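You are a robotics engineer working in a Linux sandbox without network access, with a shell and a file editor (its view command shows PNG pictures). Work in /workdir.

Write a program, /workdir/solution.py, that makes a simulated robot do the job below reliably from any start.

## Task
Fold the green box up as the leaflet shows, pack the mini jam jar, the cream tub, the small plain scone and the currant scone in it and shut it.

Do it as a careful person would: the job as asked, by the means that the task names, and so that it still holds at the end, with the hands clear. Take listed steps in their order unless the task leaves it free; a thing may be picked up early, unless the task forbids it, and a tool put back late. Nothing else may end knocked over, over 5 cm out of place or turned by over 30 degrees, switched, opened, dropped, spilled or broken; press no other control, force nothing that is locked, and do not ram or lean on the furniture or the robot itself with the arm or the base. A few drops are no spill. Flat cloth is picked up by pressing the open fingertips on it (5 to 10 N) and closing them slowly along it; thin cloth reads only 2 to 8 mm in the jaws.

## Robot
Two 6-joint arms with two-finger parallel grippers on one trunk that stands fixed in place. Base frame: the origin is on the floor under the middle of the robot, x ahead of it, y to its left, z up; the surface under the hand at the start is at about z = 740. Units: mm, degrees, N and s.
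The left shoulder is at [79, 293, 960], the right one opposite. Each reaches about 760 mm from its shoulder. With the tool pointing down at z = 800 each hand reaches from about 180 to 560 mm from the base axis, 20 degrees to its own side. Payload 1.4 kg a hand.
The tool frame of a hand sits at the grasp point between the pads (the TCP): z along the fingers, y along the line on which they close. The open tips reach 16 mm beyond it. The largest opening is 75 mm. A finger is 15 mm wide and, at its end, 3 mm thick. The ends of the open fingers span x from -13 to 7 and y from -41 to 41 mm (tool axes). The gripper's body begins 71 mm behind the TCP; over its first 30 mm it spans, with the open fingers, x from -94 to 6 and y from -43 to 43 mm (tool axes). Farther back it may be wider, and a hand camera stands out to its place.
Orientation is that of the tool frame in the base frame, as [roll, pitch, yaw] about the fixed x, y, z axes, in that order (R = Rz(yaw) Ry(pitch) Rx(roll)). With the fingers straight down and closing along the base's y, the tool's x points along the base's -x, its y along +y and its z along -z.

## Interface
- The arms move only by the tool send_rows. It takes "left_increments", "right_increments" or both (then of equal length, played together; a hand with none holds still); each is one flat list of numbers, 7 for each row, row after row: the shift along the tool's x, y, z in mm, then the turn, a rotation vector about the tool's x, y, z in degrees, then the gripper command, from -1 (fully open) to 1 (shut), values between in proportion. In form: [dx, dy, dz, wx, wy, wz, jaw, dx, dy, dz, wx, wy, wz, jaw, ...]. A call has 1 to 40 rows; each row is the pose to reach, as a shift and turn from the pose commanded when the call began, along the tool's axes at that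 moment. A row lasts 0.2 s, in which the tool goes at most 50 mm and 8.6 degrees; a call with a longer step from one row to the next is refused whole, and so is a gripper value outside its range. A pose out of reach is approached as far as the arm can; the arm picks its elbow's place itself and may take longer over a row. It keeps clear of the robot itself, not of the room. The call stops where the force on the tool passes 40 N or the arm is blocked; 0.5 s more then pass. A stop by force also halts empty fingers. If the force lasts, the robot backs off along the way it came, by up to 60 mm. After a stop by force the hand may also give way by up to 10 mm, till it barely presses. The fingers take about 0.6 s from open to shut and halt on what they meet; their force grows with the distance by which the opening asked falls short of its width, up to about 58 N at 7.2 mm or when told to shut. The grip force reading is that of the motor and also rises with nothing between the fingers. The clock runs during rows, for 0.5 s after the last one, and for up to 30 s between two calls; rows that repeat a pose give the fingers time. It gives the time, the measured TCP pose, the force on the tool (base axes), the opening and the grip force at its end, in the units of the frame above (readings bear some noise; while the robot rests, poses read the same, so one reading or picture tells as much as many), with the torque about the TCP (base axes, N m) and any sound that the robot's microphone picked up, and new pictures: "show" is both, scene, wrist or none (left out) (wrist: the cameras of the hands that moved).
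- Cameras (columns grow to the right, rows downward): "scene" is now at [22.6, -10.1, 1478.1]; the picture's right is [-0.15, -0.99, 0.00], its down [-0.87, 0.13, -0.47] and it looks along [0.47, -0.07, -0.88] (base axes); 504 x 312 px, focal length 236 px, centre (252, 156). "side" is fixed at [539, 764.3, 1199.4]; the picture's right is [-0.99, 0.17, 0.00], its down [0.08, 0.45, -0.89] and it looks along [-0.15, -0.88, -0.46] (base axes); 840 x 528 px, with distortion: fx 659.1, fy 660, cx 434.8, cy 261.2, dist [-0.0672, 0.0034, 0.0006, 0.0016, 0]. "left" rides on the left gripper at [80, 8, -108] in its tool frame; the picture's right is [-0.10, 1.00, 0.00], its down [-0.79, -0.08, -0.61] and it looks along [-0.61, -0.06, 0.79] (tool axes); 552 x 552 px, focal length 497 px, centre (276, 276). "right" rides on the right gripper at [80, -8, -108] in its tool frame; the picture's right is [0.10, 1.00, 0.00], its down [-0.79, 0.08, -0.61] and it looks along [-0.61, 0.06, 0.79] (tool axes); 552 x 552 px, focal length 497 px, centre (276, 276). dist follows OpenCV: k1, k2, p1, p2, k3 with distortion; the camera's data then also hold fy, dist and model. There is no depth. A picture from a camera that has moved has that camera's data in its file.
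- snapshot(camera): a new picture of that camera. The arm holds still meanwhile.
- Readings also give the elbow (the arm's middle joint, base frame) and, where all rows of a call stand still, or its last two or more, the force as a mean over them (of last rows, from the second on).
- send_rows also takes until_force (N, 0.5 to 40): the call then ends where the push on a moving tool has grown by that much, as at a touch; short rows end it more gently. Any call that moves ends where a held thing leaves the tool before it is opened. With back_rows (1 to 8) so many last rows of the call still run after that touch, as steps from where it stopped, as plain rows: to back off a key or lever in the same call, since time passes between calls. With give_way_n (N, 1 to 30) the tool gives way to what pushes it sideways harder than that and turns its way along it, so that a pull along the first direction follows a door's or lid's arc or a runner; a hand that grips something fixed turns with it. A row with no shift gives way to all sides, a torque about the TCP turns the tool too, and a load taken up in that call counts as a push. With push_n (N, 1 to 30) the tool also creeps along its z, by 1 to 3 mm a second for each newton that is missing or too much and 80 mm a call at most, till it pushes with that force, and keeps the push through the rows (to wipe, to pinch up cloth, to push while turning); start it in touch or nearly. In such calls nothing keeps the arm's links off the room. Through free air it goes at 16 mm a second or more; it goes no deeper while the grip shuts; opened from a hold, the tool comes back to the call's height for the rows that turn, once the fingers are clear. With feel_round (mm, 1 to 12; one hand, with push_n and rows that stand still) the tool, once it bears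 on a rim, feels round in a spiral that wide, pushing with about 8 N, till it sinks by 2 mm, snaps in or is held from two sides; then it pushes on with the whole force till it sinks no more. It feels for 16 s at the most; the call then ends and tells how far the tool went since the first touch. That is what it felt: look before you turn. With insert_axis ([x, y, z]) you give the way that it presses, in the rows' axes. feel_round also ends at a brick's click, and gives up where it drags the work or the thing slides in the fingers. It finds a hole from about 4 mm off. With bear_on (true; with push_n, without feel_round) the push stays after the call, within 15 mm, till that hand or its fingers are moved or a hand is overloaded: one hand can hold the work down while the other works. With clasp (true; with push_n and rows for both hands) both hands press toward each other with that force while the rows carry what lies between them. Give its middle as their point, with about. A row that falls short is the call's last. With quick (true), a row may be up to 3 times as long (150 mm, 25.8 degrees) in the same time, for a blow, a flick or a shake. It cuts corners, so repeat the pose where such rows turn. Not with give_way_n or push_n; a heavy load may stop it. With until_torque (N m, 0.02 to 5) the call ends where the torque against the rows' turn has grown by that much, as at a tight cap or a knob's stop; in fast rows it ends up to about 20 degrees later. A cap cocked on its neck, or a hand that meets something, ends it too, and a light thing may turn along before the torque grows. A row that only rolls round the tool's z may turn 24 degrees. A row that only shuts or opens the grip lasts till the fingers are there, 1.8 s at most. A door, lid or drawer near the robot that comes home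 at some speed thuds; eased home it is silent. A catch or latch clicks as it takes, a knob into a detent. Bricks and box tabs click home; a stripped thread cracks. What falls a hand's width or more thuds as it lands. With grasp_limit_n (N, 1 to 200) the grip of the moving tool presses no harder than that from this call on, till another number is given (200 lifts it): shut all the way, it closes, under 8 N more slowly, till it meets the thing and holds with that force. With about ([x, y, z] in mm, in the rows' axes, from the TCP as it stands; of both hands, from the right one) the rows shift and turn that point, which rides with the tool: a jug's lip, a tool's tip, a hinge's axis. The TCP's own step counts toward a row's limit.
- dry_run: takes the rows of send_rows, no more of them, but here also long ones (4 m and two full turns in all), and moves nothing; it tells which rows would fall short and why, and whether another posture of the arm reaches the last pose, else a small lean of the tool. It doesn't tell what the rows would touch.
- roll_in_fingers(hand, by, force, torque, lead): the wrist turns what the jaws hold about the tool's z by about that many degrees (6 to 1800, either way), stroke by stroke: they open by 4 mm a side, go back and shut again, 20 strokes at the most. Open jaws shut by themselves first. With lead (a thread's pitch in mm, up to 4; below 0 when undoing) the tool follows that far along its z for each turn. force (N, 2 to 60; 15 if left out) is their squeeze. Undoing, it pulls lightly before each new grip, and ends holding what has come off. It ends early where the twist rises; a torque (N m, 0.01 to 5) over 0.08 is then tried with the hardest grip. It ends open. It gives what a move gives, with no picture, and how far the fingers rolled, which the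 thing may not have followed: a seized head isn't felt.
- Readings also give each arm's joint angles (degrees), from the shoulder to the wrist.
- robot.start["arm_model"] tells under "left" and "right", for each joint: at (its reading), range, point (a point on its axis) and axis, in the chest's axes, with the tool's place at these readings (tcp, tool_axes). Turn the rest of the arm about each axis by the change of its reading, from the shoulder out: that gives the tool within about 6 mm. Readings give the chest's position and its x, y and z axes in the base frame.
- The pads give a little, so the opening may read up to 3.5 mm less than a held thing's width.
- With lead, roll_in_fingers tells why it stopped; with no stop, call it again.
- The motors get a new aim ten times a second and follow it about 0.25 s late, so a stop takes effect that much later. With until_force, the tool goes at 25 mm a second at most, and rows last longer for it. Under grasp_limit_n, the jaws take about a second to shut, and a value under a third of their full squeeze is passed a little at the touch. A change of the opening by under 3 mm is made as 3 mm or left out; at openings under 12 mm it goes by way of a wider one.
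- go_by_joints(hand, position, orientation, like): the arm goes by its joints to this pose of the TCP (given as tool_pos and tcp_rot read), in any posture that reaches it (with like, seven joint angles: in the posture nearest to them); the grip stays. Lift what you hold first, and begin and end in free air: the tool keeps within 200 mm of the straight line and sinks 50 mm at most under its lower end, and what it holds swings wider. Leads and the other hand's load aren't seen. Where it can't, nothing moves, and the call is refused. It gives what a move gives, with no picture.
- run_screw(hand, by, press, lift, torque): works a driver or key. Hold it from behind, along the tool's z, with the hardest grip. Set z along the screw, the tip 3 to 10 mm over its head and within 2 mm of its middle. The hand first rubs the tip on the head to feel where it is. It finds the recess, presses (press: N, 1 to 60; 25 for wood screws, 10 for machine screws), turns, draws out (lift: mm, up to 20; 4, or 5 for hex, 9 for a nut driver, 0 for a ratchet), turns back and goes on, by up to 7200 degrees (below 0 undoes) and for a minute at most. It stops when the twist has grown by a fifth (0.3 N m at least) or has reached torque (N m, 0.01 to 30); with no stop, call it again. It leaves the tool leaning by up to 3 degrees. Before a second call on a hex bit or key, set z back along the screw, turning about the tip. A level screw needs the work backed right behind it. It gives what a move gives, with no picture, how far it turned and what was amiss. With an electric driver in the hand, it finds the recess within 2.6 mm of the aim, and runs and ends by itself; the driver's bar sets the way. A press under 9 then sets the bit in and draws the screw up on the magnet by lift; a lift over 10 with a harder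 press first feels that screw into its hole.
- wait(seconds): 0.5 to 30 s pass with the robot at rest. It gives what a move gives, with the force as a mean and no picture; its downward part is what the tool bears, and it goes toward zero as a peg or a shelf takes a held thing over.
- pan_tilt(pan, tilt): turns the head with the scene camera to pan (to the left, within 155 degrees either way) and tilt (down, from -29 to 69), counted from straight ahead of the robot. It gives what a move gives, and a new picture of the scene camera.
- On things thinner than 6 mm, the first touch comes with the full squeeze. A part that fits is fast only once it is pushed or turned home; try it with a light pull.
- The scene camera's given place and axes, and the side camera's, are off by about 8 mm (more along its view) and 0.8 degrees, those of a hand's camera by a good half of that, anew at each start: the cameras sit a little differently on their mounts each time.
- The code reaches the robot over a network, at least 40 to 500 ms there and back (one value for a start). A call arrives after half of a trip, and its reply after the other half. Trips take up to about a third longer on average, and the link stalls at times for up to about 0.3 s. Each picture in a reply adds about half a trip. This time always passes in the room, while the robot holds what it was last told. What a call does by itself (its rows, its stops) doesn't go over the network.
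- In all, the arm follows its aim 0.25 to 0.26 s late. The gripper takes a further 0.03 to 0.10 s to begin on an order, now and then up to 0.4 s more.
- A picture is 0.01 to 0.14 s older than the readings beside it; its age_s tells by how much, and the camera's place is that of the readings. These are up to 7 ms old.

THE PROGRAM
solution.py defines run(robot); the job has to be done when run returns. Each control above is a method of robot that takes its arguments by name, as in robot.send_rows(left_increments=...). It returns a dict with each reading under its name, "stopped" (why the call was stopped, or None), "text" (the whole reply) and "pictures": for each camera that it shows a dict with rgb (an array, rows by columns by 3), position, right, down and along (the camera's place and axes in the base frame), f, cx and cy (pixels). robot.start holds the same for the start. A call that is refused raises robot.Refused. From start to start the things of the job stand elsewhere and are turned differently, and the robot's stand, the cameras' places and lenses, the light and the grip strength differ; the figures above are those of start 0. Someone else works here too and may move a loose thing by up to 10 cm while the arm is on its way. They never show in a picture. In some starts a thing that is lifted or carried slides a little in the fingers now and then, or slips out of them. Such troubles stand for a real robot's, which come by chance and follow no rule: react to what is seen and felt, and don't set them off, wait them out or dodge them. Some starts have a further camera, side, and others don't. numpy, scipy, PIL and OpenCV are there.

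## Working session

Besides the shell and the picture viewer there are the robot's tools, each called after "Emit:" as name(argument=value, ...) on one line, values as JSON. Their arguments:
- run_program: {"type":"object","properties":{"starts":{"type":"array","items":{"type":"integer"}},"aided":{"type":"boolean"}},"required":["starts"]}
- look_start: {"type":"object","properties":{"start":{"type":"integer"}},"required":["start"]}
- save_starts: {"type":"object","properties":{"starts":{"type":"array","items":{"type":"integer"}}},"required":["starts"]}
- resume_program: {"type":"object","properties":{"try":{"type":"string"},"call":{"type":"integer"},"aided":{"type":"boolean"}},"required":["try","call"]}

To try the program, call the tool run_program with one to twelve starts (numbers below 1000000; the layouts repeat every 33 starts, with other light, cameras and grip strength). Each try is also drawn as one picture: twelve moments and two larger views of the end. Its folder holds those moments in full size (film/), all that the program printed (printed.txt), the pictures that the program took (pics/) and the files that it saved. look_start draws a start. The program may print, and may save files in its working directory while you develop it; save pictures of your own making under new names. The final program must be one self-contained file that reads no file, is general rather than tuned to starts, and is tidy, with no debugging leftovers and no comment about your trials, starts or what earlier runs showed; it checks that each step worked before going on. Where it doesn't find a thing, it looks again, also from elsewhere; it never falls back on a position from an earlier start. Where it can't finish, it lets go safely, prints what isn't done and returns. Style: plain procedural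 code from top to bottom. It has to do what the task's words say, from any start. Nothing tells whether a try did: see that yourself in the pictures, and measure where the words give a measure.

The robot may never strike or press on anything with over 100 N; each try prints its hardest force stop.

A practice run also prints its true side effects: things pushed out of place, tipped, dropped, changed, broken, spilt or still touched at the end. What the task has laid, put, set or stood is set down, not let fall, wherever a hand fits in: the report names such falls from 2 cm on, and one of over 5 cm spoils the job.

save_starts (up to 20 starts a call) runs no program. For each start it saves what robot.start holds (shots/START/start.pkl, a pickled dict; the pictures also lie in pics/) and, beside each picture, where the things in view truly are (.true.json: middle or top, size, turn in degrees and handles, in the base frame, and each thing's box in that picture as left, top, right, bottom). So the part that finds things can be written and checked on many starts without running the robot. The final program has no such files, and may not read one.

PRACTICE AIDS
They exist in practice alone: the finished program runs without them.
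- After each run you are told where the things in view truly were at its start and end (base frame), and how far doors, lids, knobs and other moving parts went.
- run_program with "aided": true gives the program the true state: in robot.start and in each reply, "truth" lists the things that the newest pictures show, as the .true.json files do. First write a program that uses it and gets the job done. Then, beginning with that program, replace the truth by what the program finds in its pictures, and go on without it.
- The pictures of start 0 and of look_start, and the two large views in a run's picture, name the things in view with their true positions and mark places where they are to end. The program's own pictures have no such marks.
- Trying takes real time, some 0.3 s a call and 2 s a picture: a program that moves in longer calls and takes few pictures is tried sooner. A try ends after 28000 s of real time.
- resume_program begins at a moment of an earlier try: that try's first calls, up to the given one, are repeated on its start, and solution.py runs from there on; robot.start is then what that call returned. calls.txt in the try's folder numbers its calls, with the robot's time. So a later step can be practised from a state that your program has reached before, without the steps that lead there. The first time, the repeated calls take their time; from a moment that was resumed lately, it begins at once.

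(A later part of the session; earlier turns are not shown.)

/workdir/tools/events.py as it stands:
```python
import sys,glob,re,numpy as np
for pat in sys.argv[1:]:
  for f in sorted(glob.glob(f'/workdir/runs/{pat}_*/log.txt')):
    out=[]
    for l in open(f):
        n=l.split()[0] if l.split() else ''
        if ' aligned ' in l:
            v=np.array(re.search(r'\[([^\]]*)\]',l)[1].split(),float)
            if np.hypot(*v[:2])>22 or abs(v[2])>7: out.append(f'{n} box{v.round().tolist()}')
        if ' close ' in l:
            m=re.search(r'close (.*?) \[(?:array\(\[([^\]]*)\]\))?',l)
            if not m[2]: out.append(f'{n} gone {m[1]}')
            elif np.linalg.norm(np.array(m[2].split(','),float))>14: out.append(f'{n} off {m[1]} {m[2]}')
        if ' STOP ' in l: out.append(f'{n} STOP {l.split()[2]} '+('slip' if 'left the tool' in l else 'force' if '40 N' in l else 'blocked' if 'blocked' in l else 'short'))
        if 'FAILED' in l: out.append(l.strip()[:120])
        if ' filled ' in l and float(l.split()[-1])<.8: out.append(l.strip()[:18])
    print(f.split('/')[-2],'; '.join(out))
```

Emit:
run_program(starts=[660,661,662,663,664,665,666,667,668,669,670,671], aided=true)

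```text
start 660: the program ran to its end; ended at 956 s after 481 calls; force stops 0; side effects: none; picture: runs/102_start660/film.png
truly, at the start (base frame, mm): green box middle [370.0, 30.0, 741.0], turned -78.0 degrees; mini jam jar middle [456.0, -272.0, 761.0], turned -39.0 degrees; green box inside top [374.0, 31.0, 743.0], turned -78.0 degrees; cream tub middle [361.0, -325.0, 757.0], turned 85.0 degrees; small plain scone middle [455.0, 258.0, 758.0], turned 121.0 degrees; currant scone middle [578.0, 277.0, 758.0], turned 146.0 degrees; flat-topped fir biscuit middle [349.0, 518.0, 785.0], turned -90.0 degrees; gingerbread side wall middle [399.0, 501.0, 784.0], turned -90.0 degrees; red door biscuit middle [299.0, 551.0, 777.0], turned -90.0 degrees; gingerbread fence middle [299.0, 468.0, 770.0], turned -90.0 degrees; pointed fir biscuit middle [349.0, 422.0, 791.0], turned -90.0 degrees; gingerbread roof panel middle [449.0, 470.0, 798.0], turned -90.0 degrees; striped candy cane middle [299.0, 384.0, 786.0], turned -90.0 degrees; green box right front ear middle [304.0, -113.0, 741.0], turned to -0.0 degrees (shut 90.0, open 0.0); slotted biscuit stand middle [399.0, 470.0, 751.0], turned -90.0 degrees; gingerbread chimney middle [399.0, 387.0, 784.0], turned -90.0 degrees
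truly, at the end (base frame, mm): green box middle [403.0, -30.0, 741.0], turned -90.0 degrees; mini jam jar middle [425.0, -50.0, 764.0], turned -45.0 degrees; green box inside top [407.0, -30.0, 743.0], turned -90.0 degrees; cream tub middle [427.0, 12.0, 760.0], turned 91.0 degrees; small plain scone middle [382.0, -13.0, 761.0], turned 125.0 degrees; currant scone middle [381.0, -73.0, 761.0], turned 143.0 degrees; striped candy cane middle [299.0, 384.0, 786.0], turned -90.0 degrees; pointed fir biscuit middle [349.0, 422.0, 791.0], turned -90.0 degrees; gingerbread fence middle [299.0, 468.0, 770.0], turned -90.0 degrees; gingerbread chimney middle [399.0, 387.0, 784.0], turned -90.0 degrees; flat-topped fir biscuit middle [349.0, 518.0, 785.0], turned -90.0 degrees; gingerbread side wall middle [399.0, 501.0, 784.0], turned -90.0 degrees; red door biscuit middle [299.0, 551.0, 777.0], turned -90.0 degrees; gingerbread roof panel middle [449.0, 470.0, 798.0], turned -90.0 degrees; slotted biscuit stand middle [399.0, 470.0, 751.0], turned -90.0 degrees; doorway gable middle [499.0, 470.0, 815.0], turned -90.0 degrees
truly, parts that move: green box right front ear turns from 90 (shut) to 0 (open) degrees: -0 at the start, -76.3 to 172 on the way, 89.5 at the end; green box right outer wall turns from 90 (shut) to 0 (open) degrees: 0 at the start, 0 to 90.4 on the way, 89.6 at the end; green box right wall top turns from 90 (shut) to 0 (open) degrees: 0 at the start, 0 to 99 on the way, 82.2 at the end; green box right inner wall turns from 90 (shut) to 0 (open) degrees: 0 at the start, 0 to 107.7 on the way, 97.1 at the end; green box front wall turns from 90 (shut) to 0 (open) degrees: 0 at the start, 0 to 160.8 on the way, 89.2 at the end; green box right back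 ear turns from 90 (shut) to 0 (open) degrees: 0 at the start, 0 to 172 on the way, 89.6 at the end; green box left outer wall turns from 90 (shut) to 0 (open) degrees: 0 at the start, 0 to 90.4 on the way, 89.6 at the end; green box left front ear turns from 90 (shut) to 0 (open) degrees: -0 at the start, -76.3 to 172 on the way, 89.5 at the end

start 661: the program ran to its end; ended at 1176 s after 535 calls; force stops 0; side effects: none; picture: runs/102_start661/film.png
truly, at the start (base frame, mm): green box middle [499.0, 203.0, 742.0], turned 135.0 degrees; mini jam jar middle [411.0, -196.0, 761.0], turned 112.0 degrees; green box inside top [496.0, 201.0, 743.0], turned 135.0 degrees; cream tub middle [520.0, -319.0, 757.0], turned -59.0 degrees; small plain scone middle [421.0, 407.0, 758.0], turned -68.0 degrees; currant scone middle [651.0, 391.0, 758.0], turned 141.0 degrees; green box right back ear middle [342.0, 226.0, 742.0], turned to -0.0 degrees (shut 90.0, open 0.0); green box tuck flap middle [304.0, 6.0, 742.0], turned to 0.0 degrees (shut 90.0, open 0.0); green box right wall top middle [375.0, 325.0, 742.0], turned to -0.0 degrees (shut 90.0, open 0.0); green box right inner wall middle [350.0, 350.0, 742.0], turned to -0.0 degrees (shut 90.0, open 0.0); green box right lid wing middle [283.0, 151.0, 742.0], turned to -0.0 degrees (shut 90.0, open 0.0); green box right outer wall middle [401.0, 299.0, 742.0], turned to 0.0 degrees (shut 90.0, open 0.0); green box lid middle [367.0, 70.0, 742.0], turned to -0.0 degrees (shut 90.0, open 0.0); green box back wall middle [432.0, 136.0, 742.0], turned to 0.0 degrees (shut 90.0, open 0.0); striped candy cane middle [349.0, 484.0, 786.0], turned -90.0 degrees; green box left lid wing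 middle [450.0, -13.0, 742.0], turned to -0.0 degrees (shut 90.0, open 0.0)
truly, at the end (base frame, mm): green box middle [384.0, 12.0, 741.0], turned -90.0 degrees; mini jam jar middle [404.0, -8.0, 764.0], turned 95.0 degrees; green box inside top [388.0, 12.0, 743.0], turned -90.0 degrees; cream tub middle [361.0, -34.0, 760.0], turned -58.0 degrees; small plain scone middle [360.0, 29.0, 761.0], turned -124.0 degrees; currant scone middle [406.0, 56.0, 761.0], turned 134.0 degrees; striped candy cane middle [349.0, 484.0, 786.0], turned -90.0 degrees; pointed fir biscuit middle [399.0, 522.0, 791.0], turned -90.0 degrees; gingerbread chimney middle [449.0, 487.0, 784.0], turned -90.0 degrees; gingerbread fence middle [349.0, 568.0, 770.0], turned -90.0 degrees; flat-topped fir biscuit middle [399.0, 618.0, 785.0], turned -90.0 degrees; red door biscuit middle [349.0, 651.0, 777.0], turned -90.0 degrees; gingerbread side wall middle [449.0, 601.0, 784.0], turned -90.0 degrees; gingerbread roof panel middle [499.0, 570.0, 798.0], turned -90.0 degrees; slotted biscuit stand middle [449.0, 570.0, 751.0], turned -90.0 degrees; doorway gable middle [549.0, 570.0, 815.0], turned -90.0 degrees
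truly, parts that move: green box right back ear turns from 90 (shut) to 0 (open) degrees: -0 at the start, -0 to 172 on the way, 89.6 at the end; green box tuck flap turns from 90 (shut) to 0 (open) degrees: 0 at the start, -0.5 to 121.2 on the way, 88.6 at the end; green box right wall top turns from 90 (shut) to 0 (open) degrees: -0 at the start, -0.3 to 98.7 on the way, 82.7 at the end; green box right inner wall turns from 90 (shut) to 0 (open) degrees: -0 at the start, -0.2 to 111 on the way, 96.6 at the end; green box right lid wing turns from 90 (shut) to 0 (open) degrees: -0 at the start, -0 to 172 on the way, 91.2 at the end; green box right outer wall turns from 90 (shut) to 0 (open) degrees: 0 at the start, -0.1 to 90.4 on the way, 89.6 at the end; green box lid turns from 90 (shut) to 0 (open) degrees: -0 at the start, -8.1 to 91.1 on the way, 91 at the end; green box back wall turns from 90 (shut) to 0 (open) degrees: 0 at the start, -0.1 to 91.1 on the way, 91.1 at the end

start 662: the program ran to its end; ended at 957 s after 432 calls; force stops 0; side effects: none; picture: runs/102_start662/film.png
truly, at the start (base frame, mm): green box middle [388.0, -44.0, 742.0], turned -90.0 degrees; mini jam jar middle [568.0, -282.0, 761.0], turned -25.0 degrees; green box inside top [392.0, -44.0, 743.0], turned -90.0 degrees; cream tub middle [515.0, -431.0, 757.0], turned -10.0 degrees; small plain scone middle [658.0, 192.0, 758.0], turned 87.0 degrees; currant scone middle [363.0, 282.0, 758.0], turned 44.0 degrees; green box left front ear middle [295.0, 84.0, 742.0], turned to -0.0 degrees (shut 90.0, open 0.0); green box right outer wall middle [389.0, -180.0, 742.0], turned to 0.0 degrees (shut 90.0, open 0.0); green box right front ear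 middle [295.0, -171.0, 742.0], turned to -0.0 degrees (shut 90.0, open 0.0); green box right wall top middle [389.0, -216.0, 742.0], turned to -0.0 degrees (shut 90.0, open 0.0); green box left outer wall middle [388.0, 93.0, 742.0], turned to 0.0 degrees (shut 90.0, open 0.0); green box left wall top middle [388.0, 129.0, 742.0], turned to -0.0 degrees (shut 90.0, open 0.0); green box right inner wall middle [389.0, -252.0, 742.0], turned to -0.0 degrees (shut 90.0, open 0.0); green box left inner wall middle [388.0, 165.0, 742.0], turned to -0.0 degrees (shut 90.0, open 0.0); green box right back ear middle [482.0, -171.0, 742.0], turned to -0.0 degrees (shut 90.0, open 0.0); green box front wall middle [294.0, -44.0, 742.0], turned to -0.0 degrees (shut 90.0, open 0.0)
truly, at the end (base frame, mm): green box middle [381.0, -36.0, 741.0], turned -90.0 degrees; mini jam jar middle [358.0, -82.0, 764.0], turned -30.0 degrees; green box inside top [385.0, -36.0, 743.0], turned -90.0 degrees; cream tub middle [360.0, -22.0, 760.0], turned 6.0 degrees; small plain scone middle [404.0, 10.0, 761.0], turned 98.0 degrees; currant scone middle [405.0, -50.0, 761.0], turned 47.0 degrees; striped candy cane middle [399.0, 384.0, 786.0], turned -90.0 degrees; gingerbread fence middle [399.0, 468.0, 770.0], turned -90.0 degrees; pointed fir biscuit middle [449.0, 422.0, 791.0], turned -90.0 degrees; red door biscuit middle [399.0, 551.0, 777.0], turned -90.0 degrees; flat-topped fir biscuit middle [449.0, 518.0, 785.0], turned -90.0 degrees; gingerbread chimney middle [499.0, 387.0, 784.0], turned -90.0 degrees; gingerbread side wall middle [499.0, 501.0, 784.0], turned -90.0 degrees; slotted biscuit stand middle [499.0, 470.0, 751.0], turned -90.0 degrees; gingerbread roof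 panel middle [549.0, 470.0, 798.0], turned -90.0 degrees; green box right wall top middle [382.0, -136.0, 808.0], turned to 82.2 degrees (shut 90.0, open 0.0)
truly, parts that move: green box left front ear turns from 90 (shut) to 0 (open) degrees: -0 at the start, -76.1 to 172 on the way, 89.6 at the end; green box right outer wall turns from 90 (shut) to 0 (open) degrees: 0 at the start, 0 to 90.4 on the way, 89.6 at the end; green box right front ear turns from 90 (shut) to 0 (open) degrees: -0 at the start, -76.1 to 172 on the way, 89.5 at the end; green box right wall top turns from 90 (shut) to 0 (open) degrees: -0 at the start, -0.1 to 98.3 on the way, 82.2 at the end; green box left outer wall turns from 90 (shut) to 0 (open) degrees: 0 at the start, 0 to 90.4 on the way, 89.6 at the end; green box left wall top turns from 90 (shut) to 0 (open) degrees: -0 at the start, -0.5 to 98.5 on the way, 86 at the end; green box right inner wall turns from 90 (shut) to 0 (open) degrees: -0 at the start, -0 to 106 on the way, 97.1 at the end; green box left inner wall turns from 90 (shut) to 0 (open) degrees: -0 at the start, -0.4 to 109.8 on the way, 93.3 at the end

start 663: the program ran to its end; ended at 932 s after 450 calls; force stops 0; side effects: none; picture: runs/102_start663/film.png
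truly, at the start (base frame, mm): green box middle [367.0, 187.0, 741.0], turned -85.0 degrees; mini jam jar middle [506.0, -106.0, 761.0], turned -11.0 degrees; green box inside top [371.0, 187.0, 743.0], turned -85.0 degrees; cream tub middle [505.0, -225.0, 757.0], turned -126.0 degrees; small plain scone middle [498.0, 451.0, 758.0], turned -72.0 degrees; currant scone middle [601.0, 431.0, 758.0], turned 138.0 degrees; striped candy cane middle [349.0, 534.0, 786.0], turned -90.0 degrees; gingerbread fence middle [349.0, 618.0, 770.0], turned -90.0 degrees; pointed fir biscuit middle [399.0, 572.0, 791.0], turned -90.0 degrees; red door biscuit middle [349.0, 701.0, 777.0], turned -90.0 degrees; flat-topped fir biscuit middle [399.0, 668.0, 785.0], turned -90.0 degrees; gingerbread chimney middle [449.0, 537.0, 784.0], turned -90.0 degrees; gingerbread side wall middle [449.0, 651.0, 784.0], turned -90.0 degrees; slotted biscuit stand middle [449.0, 620.0, 751.0], turned -90.0 degrees; gingerbread roof panel middle [499.0, 620.0, 798.0], turned -90.0 degrees; green box left inner wall middle [350.0, 395.0, 741.0], turned to 0.0 degrees (shut 90.0, open 0.0)
truly, at the end (base frame, mm): green box middle [388.0, 12.0, 741.0], turned -92.0 degrees; mini jam jar middle [409.0, -7.0, 764.0], turned -34.0 degrees; green box inside top [392.0, 12.0, 743.0], turned -92.0 degrees; cream tub middle [361.0, -31.0, 760.0], turned -138.0 degrees; small plain scone middle [411.0, 54.0, 761.0], turned -110.0 degrees; currant scone middle [364.0, 31.0, 761.0], turned 122.0 degrees; striped candy cane middle [349.0, 534.0, 786.0], turned -90.0 degrees; pointed fir biscuit middle [399.0, 572.0, 791.0], turned -90.0 degrees; gingerbread chimney middle [449.0, 537.0, 784.0],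 turned -90.0 degrees; gingerbread fence middle [349.0, 618.0, 770.0], turned -90.0 degrees; flat-topped fir biscuit middle [399.0, 668.0, 785.0], turned -90.0 degrees; gingerbread side wall middle [449.0, 651.0, 784.0], turned -90.0 degrees; gingerbread roof panel middle [499.0, 620.0, 798.0], turned -90.0 degrees; slotted biscuit stand middle [449.0, 620.0, 751.0], turned -90.0 degrees; red door biscuit middle [349.0, 701.0, 777.0], turned -90.0 degrees; green box left wall top middle [391.0, 112.0, 808.0], turned to 83.1 degrees (shut 90.0, open 0.0)
truly, parts that move: green box left inner wall turns from 90 (shut) to 0 (open) degrees: 0 at the start, -0.3 to 104.3 on the way, 96.2 at the end; green box left wall top turns from 90 (shut) to 0 (open) degrees: 0 at the start, -0.4 to 98.4 on the way, 83.1 at the end; green box left front ear turns from 90 (shut) to 0 (open) degrees: -0 at the start, -72.2 to 172 on the way, 89.5 at the end; green box left outer wall turns from 90 (shut) to 0 (open) degrees: 0 at the start, 0 to 90.4 on the way, 89.6 at the end; green box left back ear turns from 90 (shut) to 0 (open) degrees: 0 at the start, 0 to 170.3 on the way, 89.6 at the end; green box front wall turns from 90 (shut) to 0 (open) degrees: 0 at the start, 0 to 159.5 on the way, 89.2 at the end; green box back wall turns from 90 (shut) to 0 (open) degrees: -0 at the start, -0 to 91.1 on the way, 91.1 at the end; green box right outer wall turns from 90 (shut) to 0 (open) degrees: 0 at the start, 0 to 90.4 on the way, 89.6 at the end

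start 664: the program ran to its end; ended at 1017 s after 489 calls; force stops 0; side effects: tea fruit broken; picture: runs/102_start664/film.png
truly, at the start (base frame, mm): green box middle [445.0, 59.0, 741.0], turned -79.0 degrees; mini jam jar middle [374.0, -241.0, 761.0], turned 53.0 degrees; green box inside top [449.0, 60.0, 743.0], turned -79.0 degrees; cream tub middle [462.0, -248.0, 757.0], turned -144.0 degrees; small plain scone middle [606.0, 343.0, 758.0], turned 78.0 degrees; currant scone middle [445.0, 377.0, 758.0], turned -150.0 degrees; green box right front ear middle [377.0, -83.0, 741.0], turned to -0.0 degrees (shut 90.0, open 0.0); green box front wall middle [353.0, 42.0, 741.0], turned to 0.0 degrees (shut 90.0, open 0.0); green box right outer wall middle [470.0, -75.0, 741.0], turned to 0.0 degrees (shut 90.0, open 0.0); green box right wall top middle [477.0, -111.0, 741.0], turned to 0.0 degrees (shut 90.0, open 0.0); green box right inner wall middle [484.0, -146.0, 741.0], turned to 0.0 degrees (shut 90.0, open 0.0); green box left front ear middle [330.0, 168.0, 741.0], turned to -0.0 degrees (shut 90.0, open 0.0); green box left inner wall middle [407.0, 264.0, 741.0], turned to 0.0 degrees (shut 90.0, open 0.0); green box left wall top middle [414.0, 229.0, 741.0], turned to 0.0 degrees (shut 90.0, open 0.0); green box left outer wall middle [420.0, 194.0, 741.0], turned to 0.0 degrees (shut 90.0, open 0.0); green box right back ear middle [560.0, -49.0, 741.0], turned to 0.0 degrees (shut 90.0, open 0.0)
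truly, at the end (base frame, mm): green box middle [372.0, 11.0, 741.0], turned -91.0 degrees; mini jam jar middle [395.0, 50.0, 764.0], turned 101.0 degrees; green box inside top [376.0, 11.0, 743.0], turned -91.0 degrees; cream tub middle [393.0, -12.0, 760.0], turned -153.0 degrees; small plain scone middle [350.0, 28.0, 761.0], turned 77.0 degrees; currant scone middle [346.0, -33.0, 761.0], turned -170.0 degrees; striped candy cane middle [349.0, 534.0, 786.0], turned -90.0 degrees; pointed fir biscuit middle [399.0, 572.0, 791.0], turned -90.0 degrees; gingerbread chimney middle [449.0, 537.0, 784.0], turned -90.0 degrees; gingerbread fence middle [349.0, 618.0, 770.0], turned -90.0 degrees; gingerbread side wall middle [449.0, 651.0, 784.0], turned -90.0 degrees; gingerbread roof panel middle [499.0, 620.0, 798.0], turned -90.0 degrees; red door biscuit middle [349.0, 701.0, 777.0], turned -90.0 degrees; slotted biscuit stand middle [449.0, 620.0, 751.0], turned -90.0 degrees; green box left wall top middle [372.0, 111.0, 808.0], turned to 81.5 degrees (shut 90.0, open 0.0); green box right wall top middle [371.0, -90.0, 808.0], turned to 82.2 degrees (shut 90.0, open 0.0)
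truly, parts that move: green box right front ear turns from 90 (shut) to 0 (open) degrees: -0 at the start, -73.9 to 172 on the way, 89.5 at the end; green box front wall turns from 90 (shut) to 0 (open) degrees: 0 at the start, 0 to 160 on the way, 89.2 at the end; green box right outer wall turns from 90 (shut) to 0 (open) degrees: 0 at the start, 0 to 90.4 on the way, 89.6 at the end; green box right wall top turns from 90 (shut) to 0 (open) degrees: 0 at the start, 0 to 98.4 on the way, 82.2 at the end; green box right inner wall turns from 90 (shut) to 0 (open) degrees: 0 at the start, 0 to 106.2 on the way, 97.1 at the end; green box left front ear turns from 90 (shut) to 0 (open) degrees: -0 at the start, -73.9 to 172 on the way, 89.5 at the end; green box left inner wall turns from 90 (shut) to 0 (open) degrees: 0 at the start, -0.1 to 109 on the way, 97.8 at the end; green box left wall top turns from 90 (shut) to 0 (open) degrees: 0 at the start, -0.2 to 98.5 on the way, 81.5 at the end

start 665: the program ran to its end; ended at 1098 s after 472 calls; force stops 0; side effects: none; picture: runs/102_start665/film.png
truly, at the start (base frame, mm): green box middle [424.0, -45.0, 741.0], turned -93.0 degrees; mini jam jar middle [596.0, -234.0, 761.0], turned 9.0 degrees; green box inside top [428.0, -45.0, 743.0], turned -93.0 degrees; cream tub middle [608.0, -349.0, 757.0], turned -147.0 degrees; small plain scone middle [475.0, 287.0, 758.0], turned -122.0 degrees; currant scone middle [633.0, 294.0, 758.0], turned 71.0 degrees; red door biscuit middle [399.0, 551.0, 777.0], turned -90.0 degrees; gingerbread fence middle [399.0, 468.0, 770.0], turned -90.0 degrees; flat-topped fir biscuit middle [449.0, 518.0, 785.0], turned -90.0 degrees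; green box right front ear middle [324.0, -167.0, 741.0], turned to -0.0 degrees (shut 90.0, open 0.0); striped candy cane middle [399.0, 384.0, 786.0], turned -90.0 degrees; green box right outer wall middle [417.0, -182.0, 741.0], turned to 0.0 degrees (shut 90.0, open 0.0); green box right wall top middle [415.0, -218.0, 741.0], turned to 0.0 degrees (shut 90.0, open 0.0); pointed fir biscuit middle [449.0, 422.0, 791.0], turned -90.0 degrees; green box right inner wall middle [413.0, -254.0, 741.0], turned to 0.0 degrees (shut 90.0, open 0.0); gingerbread side wall middle [499.0, 501.0, 784.0], turned -90.0 degrees
truly, at the end (base frame, mm): green box middle [392.0, -42.0, 741.0], turned -90.0 degrees; mini jam jar middle [411.0, -62.0, 764.0], turned 2.0 degrees; green box inside top [396.0, -42.0, 743.0], turned -90.0 degrees; cream tub middle [366.0, -90.0, 760.0], turned -143.0 degrees; small plain scone middle [416.0, 2.0, 761.0], turned -119.0 degrees; currant scone middle [369.0, -26.0, 761.0], turned 72.0 degrees; striped candy cane middle [399.0, 384.0, 786.0], turned -90.0 degrees; gingerbread fence middle [399.0, 468.0, 770.0], turned -90.0 degrees; pointed fir biscuit middle [449.0, 422.0, 791.0], turned -90.0 degrees; red door biscuit middle [399.0, 551.0, 777.0], turned -90.0 degrees; flat-topped fir biscuit middle [449.0, 518.0, 785.0], turned -90.0 degrees; gingerbread chimney middle [499.0, 387.0, 784.0], turned -90.0 degrees; gingerbread side wall middle [499.0, 501.0, 784.0], turned -90.0 degrees; slotted biscuit stand middle [499.0, 470.0, 751.0], turned -90.0 degrees; gingerbread roof panel middle [549.0, 470.0, 798.0], turned -90.0 degrees; green box right wall top middle [392.0, -142.0, 808.0], turned to 82.1 degrees (shut 90.0, open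 0.0)
truly, parts that move: green box right front ear turns from 90 (shut) to 0 (open) degrees: -0 at the start, -75.2 to 172 on the way, 89.5 at the end; green box right outer wall turns from 90 (shut) to 0 (open) degrees: 0 at the start, 0 to 90.4 on the way, 89.6 at the end; green box right wall top turns from 90 (shut) to 0 (open) degrees: 0 at the start, 0 to 99.7 on the way, 82.1 at the end; green box right inner wall turns from 90 (shut) to 0 (open) degrees: 0 at the start, -0.1 to 105.7 on the way, 97.2 at the end; green box front wall turns from 90 (shut) to 0 (open) degrees: 0 at the start, 0 to 160.4 on the way, 89.2 at the end; green box right back ear turns from 90 (shut) to 0 (open) degrees: 0 at the start, 0 to 172 on the way, 89.6 at the end; green box back wall turns from 90 (shut) to 0 (open) degrees: -0 at the start, -0 to 91.1 on the way, 91.1 at the end; green box left front ear turns from 90 (shut) to 0 (open) degrees: -0 at the start, -75.2 to 172 on the way, 89.7 at the end

start 666: the program ran to its end; ended at 1012 s after 471 calls; force stops 0; side effects: none; picture: runs/102_start666/film.png
truly, at the start (base frame, mm): green box middle [392.0, 68.0, 741.0], turned -65.0 degrees; mini jam jar middle [389.0, -235.0, 761.0], turned -72.0 degrees; green box inside top [396.0, 70.0, 743.0], turned -65.0 degrees; cream tub middle [402.0, -354.0, 757.0], turned 17.0 degrees; small plain scone middle [439.0, 351.0, 758.0], turned -115.0 degrees; currant scone middle [547.0, 378.0, 758.0], turned 37.0 degrees; green box left outer wall middle [335.0, 192.0, 741.0], turned to 0.0 degrees (shut 90.0, open 0.0); green box left wall top middle [320.0, 225.0, 741.0], turned to 0.0 degrees (shut 90.0, open 0.0); green box right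 front ear middle [361.0, -87.0, 741.0], turned to -0.0 degrees (shut 90.0, open 0.0); green box left inner wall middle [305.0, 258.0, 741.0], turned to 0.0 degrees (shut 90.0, open 0.0); green box left back ear middle [424.0, 223.0, 741.0], turned to 0.0 degrees (shut 90.0, open 0.0); green box left front ear middle [254.0, 145.0, 741.0], turned to -0.0 degrees (shut 90.0, open 0.0); green box front wall middle [307.0, 29.0, 741.0], turned to 0.0 degrees (shut 90.0, open 0.0); green box right outer wall middle [449.0, -56.0, 741.0], turned to 0.0 degrees (shut 90.0, open 0.0); green box right wall top middle [464.0, -89.0, 741.0], turned to 0.0 degrees (shut 90.0, open 0.0); green box right inner wall middle [479.0, -122.0, 741.0], turned to 0.0 degrees (shut 90.0, open 0.0)
truly, at the end (base frame, mm): green box middle [388.0, 1.0, 741.0], turned -91.0 degrees; mini jam jar middle [411.0, -19.0, 764.0], turned -85.0 degrees; green box inside top [392.0, 1.0, 743.0], turned -91.0 degrees; cream tub middle [414.0, 41.0, 760.0], turned 28.0 degrees; small plain scone middle [365.0, 20.0, 761.0], turned -125.0 degrees; currant scone middle [363.0, -40.0, 761.0], turned 25.0 degrees; striped candy cane middle [299.0, 484.0, 786.0], turned -90.0 degrees; pointed fir biscuit middle [349.0, 522.0, 791.0], turned -90.0 degrees; gingerbread chimney middle [399.0, 487.0, 784.0], turned -90.0 degrees; gingerbread fence middle [299.0, 568.0, 770.0], turned -90.0 degrees; gingerbread roof panel middle [449.0, 570.0, 798.0], turned -90.0 degrees; flat-topped fir biscuit middle [349.0, 618.0, 785.0], turned -90.0 degrees; gingerbread side wall middle [399.0, 601.0, 784.0], turned -90.0 degrees; slotted biscuit stand middle [399.0, 570.0, 751.0], turned -90.0 degrees; red door biscuit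 middle [299.0, 651.0, 777.0], turned -90.0 degrees; doorway gable middle [499.0, 570.0, 815.0], turned -90.0 degrees
truly, parts that move: green box left outer wall turns from 90 (shut) to 0 (open) degrees: 0 at the start, 0 to 90.4 on the way, 89.6 at the end; green box left wall top turns from 90 (shut) to 0 (open) degrees: 0 at the start, -0.1 to 98.2 on the way, 81.9 at the end; green box right front ear turns from 90 (shut) to 0 (open) degrees: -0 at the start, -73 to 172 on the way, 89.5 at the end; green box left inner wall turns from 90 (shut) to 0 (open) degrees: 0 at the start, -0.1 to 110 on the way, 97.4 at the end; green box left back ear turns from 90 (shut) to 0 (open) degrees: 0 at the start, -1.2 to 169 on the way, 89.6 at the end; green box left front ear turns from 90 (shut) to 0 (open) degrees: -0 at the start, -73 to 172 on the way, 89.6 at the end; green box front wall turns from 90 (shut) to 0 (open) degrees: 0 at the start, 0 to 159.8 on the way, 89.2 at the end; green box right outer wall turns from 90 (shut) to 0 (open) degrees: 0 at the start, 0 to 90.4 on the way, 89.6 at the end

start 667: the program ran to its end; ended at 1079 s after 478 calls; force stops 1, the hardest at 40 N; side effects: none; picture: runs/102_start667/film.png
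truly, at the start (base frame, mm): green box middle [416.0, 97.0, 741.0], turned -112.0 degrees; mini jam jar middle [472.0, -298.0, 761.0], turned 115.0 degrees; green box inside top [420.0, 96.0, 743.0], turned -112.0 degrees; cream tub middle [471.0, -214.0, 757.0], turned 47.0 degrees; small plain scone middle [753.0, 254.0, 758.0], turned -155.0 degrees; currant scone middle [519.0, 331.0, 760.0], turned -151.0 degrees; green box right inner wall middle [336.0, -95.0, 741.0], turned to 0.0 degrees (shut 90.0, open 0.0); green box left front ear middle [378.0, 251.0, 741.0], turned to -0.0 degrees (shut 90.0, open 0.0); green box right wall top middle [350.0, -62.0, 741.0], turned to 0.0 degrees (shut 90.0, open 0.0); green box front wall middle [329.0, 133.0, 741.0], turned to 0.0 degrees (shut 90.0, open 0.0); green box right outer wall middle [364.0, -29.0, 741.0], turned to 0.0 degrees (shut 90.0, open 0.0); green box right front ear middle [281.0, 15.0, 741.0], turned to -0.0 degrees (shut 90.0, open 0.0); green box left outer wall middle [468.0, 224.0, 742.0], turned to 0.0 degrees (shut 90.0, open 0.0); green box right back ear middle [453.0, -56.0, 741.0], turned to 0.0 degrees (shut 90.0, open 0.0); green box left wall top middle [482.0, 257.0, 742.0], turned to -0.0 degrees (shut 90.0, open 0.0); green box left inner wall middle [495.0, 290.0, 741.0], turned to -0.0 degrees (shut 90.0, open 0.0)
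truly, at the end (base frame, mm): green box middle [390.0, 8.0, 741.0], turned -90.0 degrees; mini jam jar middle [413.0, -10.0, 764.0], turned 94.0 degrees; green box inside top [394.0, 8.0, 743.0], turned -90.0 degrees; cream tub middle [411.0, 50.0, 760.0], turned 35.0 degrees; small plain scone middle [365.0, 26.0, 761.0], turned -152.0 degrees; currant scone middle [363.0, -35.0, 761.0], turned -149.0 degrees; striped candy cane middle [399.0, 434.0, 786.0], turned -90.0 degrees; gingerbread fence middle [399.0, 518.0, 770.0], turned -90.0 degrees; pointed fir biscuit middle [449.0, 472.0, 791.0], turned -90.0 degrees; gingerbread chimney middle [499.0, 437.0, 784.0], turned -90.0 degrees; flat-topped fir biscuit middle [449.0, 568.0, 785.0], turned -90.0 degrees; gingerbread side wall middle [499.0, 551.0, 784.0], turned -90.0 degrees; slotted biscuit stand middle [499.0, 520.0, 751.0], turned -90.0 degrees; gingerbread roof panel middle [549.0, 520.0, 798.0], turned -90.0 degrees; green box left wall top middle [389.0, 108.0, 808.0], turned to 81.8 degrees (shut 90.0, open 0.0); doorway gable middle [599.0, 520.0, 815.0], turned -90.0 degrees
truly, parts that move: green box right inner wall turns from 90 (shut) to 0 (open) degrees: 0 at the start, -0.1 to 106.8 on the way, 96.9 at the end; green box left front ear turns from 90 (shut) to 0 (open) degrees: -0 at the start, -75 to 172 on the way, 89.6 at the end; green box right wall top turns from 90 (shut) to 0 (open) degrees: 0 at the start, 0 to 98.7 on the way, 82.5 at the end; green box front wall turns from 90 (shut) to 0 (open) degrees: 0 at the start, 0 to 160.4 on the way, 89.2 at the end; green box right outer wall turns from 90 (shut) to 0 (open) degrees: 0 at the start, 0 to 90.4 on the way, 89.6 at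 the end; green box right front ear turns from 90 (shut) to 0 (open) degrees: -0 at the start, -75 to 172 on the way, 89.5 at the end; green box left outer wall turns from 90 (shut) to 0 (open) degrees: 0 at the start, 0 to 90.4 on the way, 89.6 at the end; green box right back ear turns from 90 (shut) to 0 (open) degrees: 0 at the start, 0 to 172 on the way, 89.6 at the end

start 668: the program ran to its end; ended at 921 s after 457 calls; force stops 0; side effects: none; picture: runs/102_start668/film.png
truly, at the start (base frame, mm): green box middle [389.0, 12.0, 741.0], turned -64.0 degrees; mini jam jar middle [333.0, -405.0, 761.0], turned 57.0 degrees; green box inside top [393.0, 14.0, 743.0], turned -64.0 degrees; cream tub middle [532.0, -333.0, 757.0], turned 112.0 degrees; small plain scone middle [568.0, 296.0, 758.0], turned 69.0 degrees; currant scone middle [421.0, 262.0, 758.0], turned 127.0 degrees; striped candy cane middle [349.0, 434.0, 786.0], turned -90.0 degrees; green box right front ear middle [360.0, -143.0, 741.0], turned to -0.0 degrees (shut 90.0, open 0.0); gingerbread fence middle [349.0, 518.0, 770.0], turned -90.0 degrees; pointed fir biscuit middle [399.0, 472.0, 791.0], turned -90.0 degrees; green box front wall middle [304.0, -29.0, 741.0], turned to 0.0 degrees (shut 90.0, open 0.0); gingerbread chimney middle [449.0, 437.0, 784.0], turned -90.0 degrees; green box right outer wall middle [448.0, -111.0, 741.0], turned to 0.0 degrees (shut 90.0, open 0.0); flat-topped fir biscuit middle [399.0, 568.0, 785.0], turned -90.0 degrees; red door biscuit middle [349.0, 601.0, 777.0], turned -90.0 degrees; green box right wall top middle [464.0, -144.0, 741.0], turned to 0.0 degrees (shut 90.0, open 0.0)
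truly, at the end (base frame, mm): green box middle [400.0, 6.0, 741.0], turned -92.0 degrees; mini jam jar middle [376.0, -37.0, 764.0], turned 75.0 degrees; green box inside top [404.0, 6.0, 743.0], turned -92.0 degrees; cream tub middle [425.0, 54.0, 760.0], turned 117.0 degrees; small plain scone middle [380.0, 25.0, 761.0], turned 67.0 degrees; currant scone middle [419.0, -10.0, 761.0], turned 131.0 degrees; striped candy cane middle [349.0, 434.0, 786.0], turned -90.0 degrees; pointed fir biscuit middle [399.0, 472.0, 791.0], turned -90.0 degrees; gingerbread fence middle [349.0, 518.0, 770.0], turned -90.0 degrees; gingerbread chimney middle [449.0, 437.0, 784.0], turned -90.0 degrees; flat-topped fir biscuit middle [399.0, 568.0, 785.0], turned -90.0 degrees; red door biscuit middle [349.0, 601.0, 777.0], turned -90.0 degrees; gingerbread side wall middle [449.0, 551.0, 784.0], turned -90.0 degrees; gingerbread roof panel middle [499.0, 520.0, 798.0], turned -90.0 degrees; slotted biscuit stand middle [449.0, 520.0, 751.0], turned -90.0 degrees; doorway gable middle [549.0, 520.0, 815.0], turned -90.0 degrees
truly, parts that move: green box right front ear turns from 90 (shut) to 0 (open) degrees: -0 at the start, -73.6 to 172 on the way, 89.5 at the end; green box front wall turns from 90 (shut) to 0 (open) degrees: 0 at the start, 0 to 160 on the way, 89.2 at the end; green box right outer wall turns from 90 (shut) to 0 (open) degrees: 0 at the start, 0 to 90.4 on the way, 89.6 at the end; green box right wall top turns from 90 (shut) to 0 (open) degrees: 0 at the start, 0 to 98.3 on the way, 82 at the end; green box right inner wall turns from 90 (shut) to 0 (open) degrees: 0 at the start, -0.1 to 110.9 on the way, 97.3 at the end; green box left inner wall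 turns from 90 (shut) to 0 (open) degrees: 0 at the start, -0.2 to 109.3 on the way, 97.4 at the end; green box left outer wall turns from 90 (shut) to 0 (open) degrees: 0 at the start, 0 to 90.4 on the way, 89.6 at the end; green box left front ear turns from 90 (shut) to 0 (open) degrees: -0 at the start, -73.6 to 172 on the way, 89.5 at the end

start 669: the program ran to its end; ended at 1037 s after 460 calls; force stops 0; side effects: none; picture: runs/102_start669/film.png
truly, at the start (base frame, mm): green box middle [369.0, 68.0, 741.0], turned -87.0 degrees; mini jam jar middle [497.0, -440.0, 761.0], turned 75.0 degrees; green box inside top [373.0, 68.0, 743.0], turned -87.0 degrees; cream tub middle [461.0, -287.0, 757.0], turned 24.0 degrees; small plain scone middle [526.0, 155.0, 761.0], turned 69.0 degrees; currant scone middle [483.0, 289.0, 758.0], turned -28.0 degrees; green box right front ear middle [281.0, -64.0, 742.0], turned to -0.0 degrees (shut 90.0, open 0.0); green box right wall top middle [377.0, -105.0, 741.0], turned to -0.0 degrees (shut 90.0, open 0.0); green box front wall middle [274.0, 64.0, 742.0], turned to 0.0 degrees (shut 90.0, open 0.0); green box right inner wall middle [378.0, -140.0, 741.0], turned to 0.0 degrees (shut 90.0, open 0.0); green box right outer wall middle [375.0, -68.0, 741.0], turned to -0.0 degrees (shut 90.0, open 0.0); green box left front ear middle [270.0, 191.0, 741.0], turned to -0.0 degrees (shut 90.0, open 0.0); green box left outer wall middle [362.0, 204.0, 741.0], turned to 0.0 degrees (shut 90.0, open 0.0); green box back wall middle [463.0, 72.0, 741.0], turned to -0.0 degrees (shut 90.0, open 0.0); green box left wall top middle [361.0, 241.0, 741.0], turned to 0.0 degrees (shut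 90.0, open 0.0); green box right back ear middle [468.0, -55.0, 741.0], turned to 0.0 degrees (shut 90.0, open 0.0)
truly, at the end (base frame, mm): green box middle [390.0, -44.0, 741.0], turned -90.0 degrees; mini jam jar middle [370.0, -89.0, 764.0], turned 93.0 degrees; green box inside top [394.0, -44.0, 743.0], turned -90.0 degrees; cream tub middle [416.0, -64.0, 760.0], turned 21.0 degrees; small plain scone middle [412.0, 1.0, 761.0], turned 87.0 degrees; currant scone middle [369.0, -26.0, 761.0], turned -32.0 degrees; striped candy cane middle [299.0, 384.0, 786.0], turned -90.0 degrees; pointed fir biscuit middle [349.0, 422.0, 791.0], turned -90.0 degrees; gingerbread fence middle [299.0, 468.0, 770.0], turned -90.0 degrees; gingerbread chimney middle [399.0, 387.0, 784.0], turned -90.0 degrees; flat-topped fir biscuit middle [349.0, 518.0, 785.0], turned -90.0 degrees; gingerbread side wall middle [399.0, 501.0, 784.0], turned -90.0 degrees; red door biscuit middle [299.0, 551.0, 777.0], turned -90.0 degrees; gingerbread roof panel middle [449.0, 470.0, 798.0], turned -90.0 degrees; slotted biscuit stand middle [399.0, 470.0, 751.0], turned -90.0 degrees; doorway gable middle [499.0, 470.0, 815.0], turned -90.0 degrees
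truly, parts that move: green box right front ear turns from 90 (shut) to 0 (open) degrees: -0 at the start, -75.8 to 172 on the way, 89.5 at the end; green box right wall top turns from 90 (shut) to 0 (open) degrees: -0 at the start, -0 to 98.2 on the way, 82.8 at the end; green box front wall turns from 90 (shut) to 0 (open) degrees: 0 at the start, 0 to 160.6 on the way, 89.2 at the end; green box right inner wall turns from 90 (shut) to 0 (open) degrees: 0 at the start, 0 to 103.9 on the way, 96.5 at the end; green box right outer wall turns from 90 (shut) to 0 (open) degrees: -0 at the start, -0.2 to 90.4 on the way, 89.6 at the end; green box left front ear turns from 90 (shut) to 0 (open) degrees: -0 at the start, -75.8 to 172 on the way, 89.5 at the end; green box left outer wall turns from 90 (shut) to 0 (open) degrees: 0 at the start, 0 to 90.4 on the way, 89.6 at the end; green box back wall turns from 90 (shut) to 0 (open) degrees: -0 at the start, -0 to 91.1 on the way, 91.1 at the end

start 670: the program ran to its end; ended at 975 s after 485 calls; force stops 1, the hardest at 40 N; side effects: none; picture: runs/102_start670/film.png
truly, at the start (base frame, mm): green box middle [408.0, 127.0, 741.0], turned -57.0 degrees; mini jam jar middle [449.0, -279.0, 761.0], turned -21.0 degrees; green box inside top [411.0, 129.0, 743.0], turned -57.0 degrees; cream tub middle [483.0, -362.0, 757.0], turned -26.0 degrees; small plain scone middle [550.0, 396.0, 758.0], turned -25.0 degrees; currant scone middle [409.0, 374.0, 758.0], turned 73.0 degrees; striped candy cane middle [399.0, 484.0, 786.0], turned -90.0 degrees; green box right front ear middle [399.0, -30.0, 741.0], turned to -0.0 degrees (shut 90.0, open 0.0); gingerbread fence middle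 [399.0, 568.0, 770.0], turned -90.0 degrees; green box front wall middle [329.0, 76.0, 741.0], turned to 0.0 degrees (shut 90.0, open 0.0); pointed fir biscuit middle [449.0, 522.0, 791.0], turned -90.0 degrees; red door biscuit middle [399.0, 651.0, 777.0], turned -90.0 degrees; flat-topped fir biscuit middle [449.0, 618.0, 785.0], turned -90.0 degrees; green box left inner wall middle [295.0, 303.0, 741.0], turned to 0.0 degrees (shut 90.0, open 0.0); green box right outer wall middle [482.0, 13.0, 741.0], turned to 0.0 degrees (shut 90.0, open 0.0); gingerbread chimney middle [499.0, 487.0, 784.0], turned -90.0 degrees
truly, at the end (base frame, mm): green box middle [386.0, 3.0, 741.0], turned -90.0 degrees; mini jam jar middle [411.0, -17.0, 764.0], turned -26.0 degrees; green box inside top [390.0, 3.0, 743.0], turned -90.0 degrees; cream tub middle [364.0, 17.0, 760.0], turned -19.0 degrees; small plain scone middle [409.0, 47.0, 761.0], turned -54.0 degrees; currant scone middle [362.0, -44.0, 761.0], turned 59.0 degrees; striped candy cane middle [399.0, 484.0, 786.0], turned -90.0 degrees; pointed fir biscuit middle [449.0, 522.0, 791.0], turned -90.0 degrees; gingerbread fence middle [399.0, 568.0, 770.0], turned -90.0 degrees; gingerbread chimney middle [499.0, 487.0, 784.0], turned -90.0 degrees; flat-topped fir biscuit middle [449.0, 618.0, 785.0], turned -90.0 degrees; gingerbread side wall middle [499.0, 601.0, 784.0], turned -90.0 degrees; slotted biscuit stand middle [499.0, 570.0, 751.0], turned -90.0 degrees; gingerbread roof panel middle [549.0, 570.0, 798.0], turned -90.0 degrees; green box left wall top middle [387.0, 103.0, 808.0], turned to 82.5 degrees (shut 90.0, open 0.0); green box right wall top middle [386.0, -97.0, 808.0], turned to 81.9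 degrees (shut 90.0, open 0.0)
truly, parts that move: green box right front ear turns from 90 (shut) to 0 (open) degrees: -0 at the start, -71.2 to 172 on the way, 89.5 at the end; green box front wall turns from 90 (shut) to 0 (open) degrees: 0 at the start, 0 to 159.4 on the way, 89.2 at the end; green box left inner wall turns from 90 (shut) to 0 (open) degrees: 0 at the start, 0 to 104.5 on the way, 96.9 at the end; green box right outer wall turns from 90 (shut) to 0 (open) degrees: 0 at the start, 0 to 90.4 on the way, 89.6 at the end; green box right wall top turns from 90 (shut) to 0 (open) degrees: 0 at the start, 0 to 98.2 on the way, 81.9 at the end; green box left wall top turns from 90 (shut) to 0 (open) degrees: 0 at the start, -0.1 to 98.3 on the way, 82.5 at the end; green box left outer wall turns from 90 (shut) to 0 (open) degrees: 0 at the start, -0.1 to 90.4 on the way, 89.6 at the end; green box left back ear turns from 90 (shut) to 0 (open) degrees: 0 at the start, -1.2 to 171.5 on the way, 89.6 at the end

start 671: the program ran to its end; ended at 1049 s after 474 calls; force stops 0; side effects: none; picture: runs/102_start671/film.png
truly, at the start (base frame, mm): green box middle [327.0, -141.0, 742.0], turned -129.0 degrees; mini jam jar middle [515.0, -304.0, 764.0], turned 146.0 degrees; green box inside top [330.0, -144.0, 743.0], turned -129.0 degrees; cream tub middle [368.0, -336.0, 760.0], turned 103.0 degrees; small plain scone middle [402.0, 213.0, 758.0], turned 104.0 degrees; currant scone middle [385.0, 293.0, 758.0], turned 158.0 degrees; green box left front ear middle [335.0, 16.0, 741.0], turned to -0.0 degrees (shut 90.0, open 0.0); green box right back ear middle [319.0, -299.0, 742.0], turned to 0.0 degrees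 (shut 90.0, open 0.0); green box right outer wall middle [241.0, -248.0, 742.0], turned to 0.0 degrees (shut 90.0, open 0.0); green box back wall middle [401.0, -201.0, 741.0], turned to -0.0 degrees (shut 90.0, open 0.0); green box right wall top middle [218.0, -276.0, 742.0], turned to -0.0 degrees (shut 90.0, open 0.0); green box front wall middle [254.0, -82.0, 741.0], turned to 0.0 degrees (shut 90.0, open 0.0); green box right inner wall middle [196.0, -304.0, 742.0], turned to 0.0 degrees (shut 90.0, open 0.0); green box right lid wing middle [400.0, -350.0, 741.0], turned to -0.0 degrees (shut 90.0, open 0.0); green box right front ear middle [174.0, -182.0, 741.0], turned to 0.0 degrees (shut 90.0, open 0.0); green box left outer wall middle [413.0, -35.0, 742.0], turned to -0.0 degrees (shut 90.0, open 0.0)
truly, at the end (base frame, mm): green box middle [382.0, -42.0, 741.0], turned -89.0 degrees; mini jam jar middle [408.0, -60.0, 764.0], turned 149.0 degrees; green box inside top [386.0, -42.0, 743.0], turned -89.0 degrees; cream tub middle [405.0, 1.0, 760.0], turned 114.0 degrees; small plain scone middle [363.0, -86.0, 761.0], turned 139.0 degrees; currant scone middle [361.0, -26.0, 761.0], turned 91.0 degrees; striped candy cane middle [299.0, 384.0, 786.0], turned -90.0 degrees; pointed fir biscuit middle [349.0, 422.0, 791.0], turned -90.0 degrees; gingerbread fence middle [299.0, 468.0, 770.0], turned -90.0 degrees; gingerbread chimney middle [399.0, 387.0, 784.0], turned -90.0 degrees; flat-topped fir biscuit middle [349.0, 518.0, 785.0], turned -90.0 degrees; red door biscuit middle [299.0, 551.0, 777.0], turned -90.0 degrees; gingerbread side wall middle [399.0, 501.0, 784.0], turned -90.0 degrees; gingerbread roof panel middle [449.0, 470.0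, 798.0], turned -90.0 degrees; slotted biscuit stand middle [399.0, 470.0, 751.0], turned -90.0 degrees; doorway gable middle [499.0, 470.0, 815.0], turned -90.0 degrees
truly, parts that move: green box left front ear turns from 90 (shut) to 0 (open) degrees: -0 at the start, -76.6 to 172 on the way, 89.5 at the end; green box right back ear turns from 90 (shut) to 0 (open) degrees: 0 at the start, 0 to 172 on the way, 89.6 at the end; green box right outer wall turns from 90 (shut) to 0 (open) degrees: 0 at the start, 0 to 90.4 on the way, 89.6 at the end; green box back wall turns from 90 (shut) to 0 (open) degrees: -0 at the start, -0 to 91.1 on the way, 91.1 at the end; green box right wall top turns from 90 (shut) to 0 (open) degrees: -0 at the start, -0 to 98.4 on the way, 82.6 at the end; green box front wall turns from 90 (shut) to 0 (open) degrees: 0 at the start, 0 to 160.9 on the way, 89.2 at the end; green box right inner wall turns from 90 (shut) to 0 (open) degrees: 0 at the start, 0 to 107.3 on the way, 96.7 at the end; green box right lid wing turns from 90 (shut) to 0 (open) degrees: -0 at the start, -0 to 172 on the way, 90.9 at the end
```

```bash
cd /workdir && python3 tools/events.py 102; grep -n "scone\|tub\|jar" runs/102_start664/log.txt | grep -v spotted | cut -c1-190; cat runs/102_start664/printed.txt
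```

```text
102_start660 #255 box[8.0, -22.0, 0.0]
102_start661 #433 filled 0.0952
102_start662 
102_start663 
102_start664 #319 STOP carry/bring slip; #326 filled 0.0
102_start665 #250 box[2.0, -25.0, 0.0]
102_start666 
102_start667 #128 STOP fold_first_ear/draw_up_ear force; #382 filled 0.0476
102_start668 
102_start669 
102_start670 #140 STOP fold_first_ear/draw_up_ear force
102_start671 
14:#35 grasp jar 1.6 right 10 22
15:#37 close jar [array([1.8, 0.9])] [array([247. , 379.8])]
16:#39 there jar 0.92 0.92
17:#41 closed jar r tip [ 280.7 -126.1   11.5] err [-0.4 -1.  -0.5] F [0.3 0.5 2. ] gap 42.5 
18:#42 park jar [416. 376.] 10.0 22
19:#45 put jar r tip [ 447.7 -162.    13.6] err [ 1.2 -2.7  2.6] F [-0.6 -0.7  6. ] gap 42.5 
21:#49 grasp first scone 2.0 left 10 22
22:#51 close first scone [array([ 0.9, -1.7])] [array([-371.5,  455.8])]
23:#53 there first scone 0.64 0.64
24:#55 closed first scone l tip [-311.7   59.2   10.4] err [ 2.1 -0.7 -1.6] F [-1.  -1.2  3. ] gap 42.1 
25:#56 park first scone [-412.  520.] 6.0 22
26:#59 put first scone l tip [-341.4  129.3   11.5] err [ 0.9 -1.1  0.5] F [-0.1 -2.   1.1] gap 42.1 
28:#63 grasp tub 2.0 right 7 22
29:#66 close tub [array([0.2, 3. ])] [array([253.3, 470.1])]
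30:#68 there tub 0.89 0.89
31:#70 closed tub r tip [301.7 -39.    9.2] err [-1.6 -2.  -2.8] F [ 1.1 -0.1  0. ] gap 50.8 
32:#71 park tub [416. 484.] 10.0 22
33:#74 put tub r tip [470.4 -47.   22.6] err [ 3.   6.4 11.6] F [ 0.2 -3.9  6.6] gap 51.5 
138:#311 grasp jar 3.1 right -20 44
139:#313 close jar [array([1.5, 3.1])] [array([416.8, 376.5])]
140:#315 there jar 0.87 0.87
141:#317 closed jar r tip [423.6   0.6  10. ] err [-0.4 -0.2 -2. ] F [-0.4  0.   0.9] gap 42.1 
144:#320 put jar r tip [235.2 -19.5  64.4] err [ 0.2  0.3 -1.6] F [ 0.7 -1.6  1.3] gap 0.0 
149:#327 grasp jar 3.1 right -19 44
150:#329 close jar [array([2.1, 3.1])] [array([411.9, 380.4])]
151:#331 there jar -0.03 0.2
153:#333 grasp jar 4.4 right -48 47
154:#335 close jar [array([5.5, 2.2])] [array([465.5, 367. ])]
155:#335 grasp jar 5.5 right -73 44
157:#337 close jar [array([-2.1, -0.2])] [array([463.3, 366.8])]
159:#339 there jar 0.85 0.85
160:#341 closed jar r tip [472.2 -14.2  10.6] err [-1.5 -1.4 -1.4] F [-1.3 -1.4  1.5] gap 42.1 
161:#346 put jar r tip [-39.9  26.2  12.6] err [ 2.1 -3.  -2.4] F [-0.6 -0.9  1. ] gap 42.1 
167:#352 grasp tub 3.7 right -15 44
168:#355 close tub [array([0.6, 3.6])] [array([419.6, 493.7])]
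169:#357 there tub 0.6 0.6
170:#359 closed tub r tip [425.3 117.   10.9] err [-0.2 -1.5 -1.1] F [0.4 0.  2.6] gap 50.8 
171:#364 put tub r tip [20.8 26.8 12.8] err [ 2.8 -2.3 -2.2] F [0.5 0.1 0.7] gap 50.8 
177:#370 grasp first scone 2.5 left 14 24
178:#372 close first scone [array([ 1. , -0.8])] [array([-414.8,  519.8])]
179:#374 there first scone 0.64 0.64
180:#376 closed first scone l tip [-408.1  132.6    9.9] err [ 2.4 -0.9 -2.1] F [-0.9 -0.5  1.9] gap 42.1 
181:#381 put first scone l tip [ 43.4 -22.8  16.1] err [-0.6 -1.5  1.1] F [ 0.8 -0.5  2. ] gap 34.9 
187:#389 grasp second scone 2.9 left 4 24
188:#392 close second scone [array([ 0.3, -2. ])] [array([-336.7,  614.5])]
189:#395 there second scone 0.74 0.74
190:#397 closed second scone l tip [-331.8  227.3    9.8] err [ 1.2 -1.6 -2.2] F [1.  0.2 1.3] gap 39.6 
191:#402 put second scone l tip [-15.7 -22.8  14.9] err [ 0.3 -1.5 -0.1] F [0.1 1.3 0.7] gap 39.6 
```

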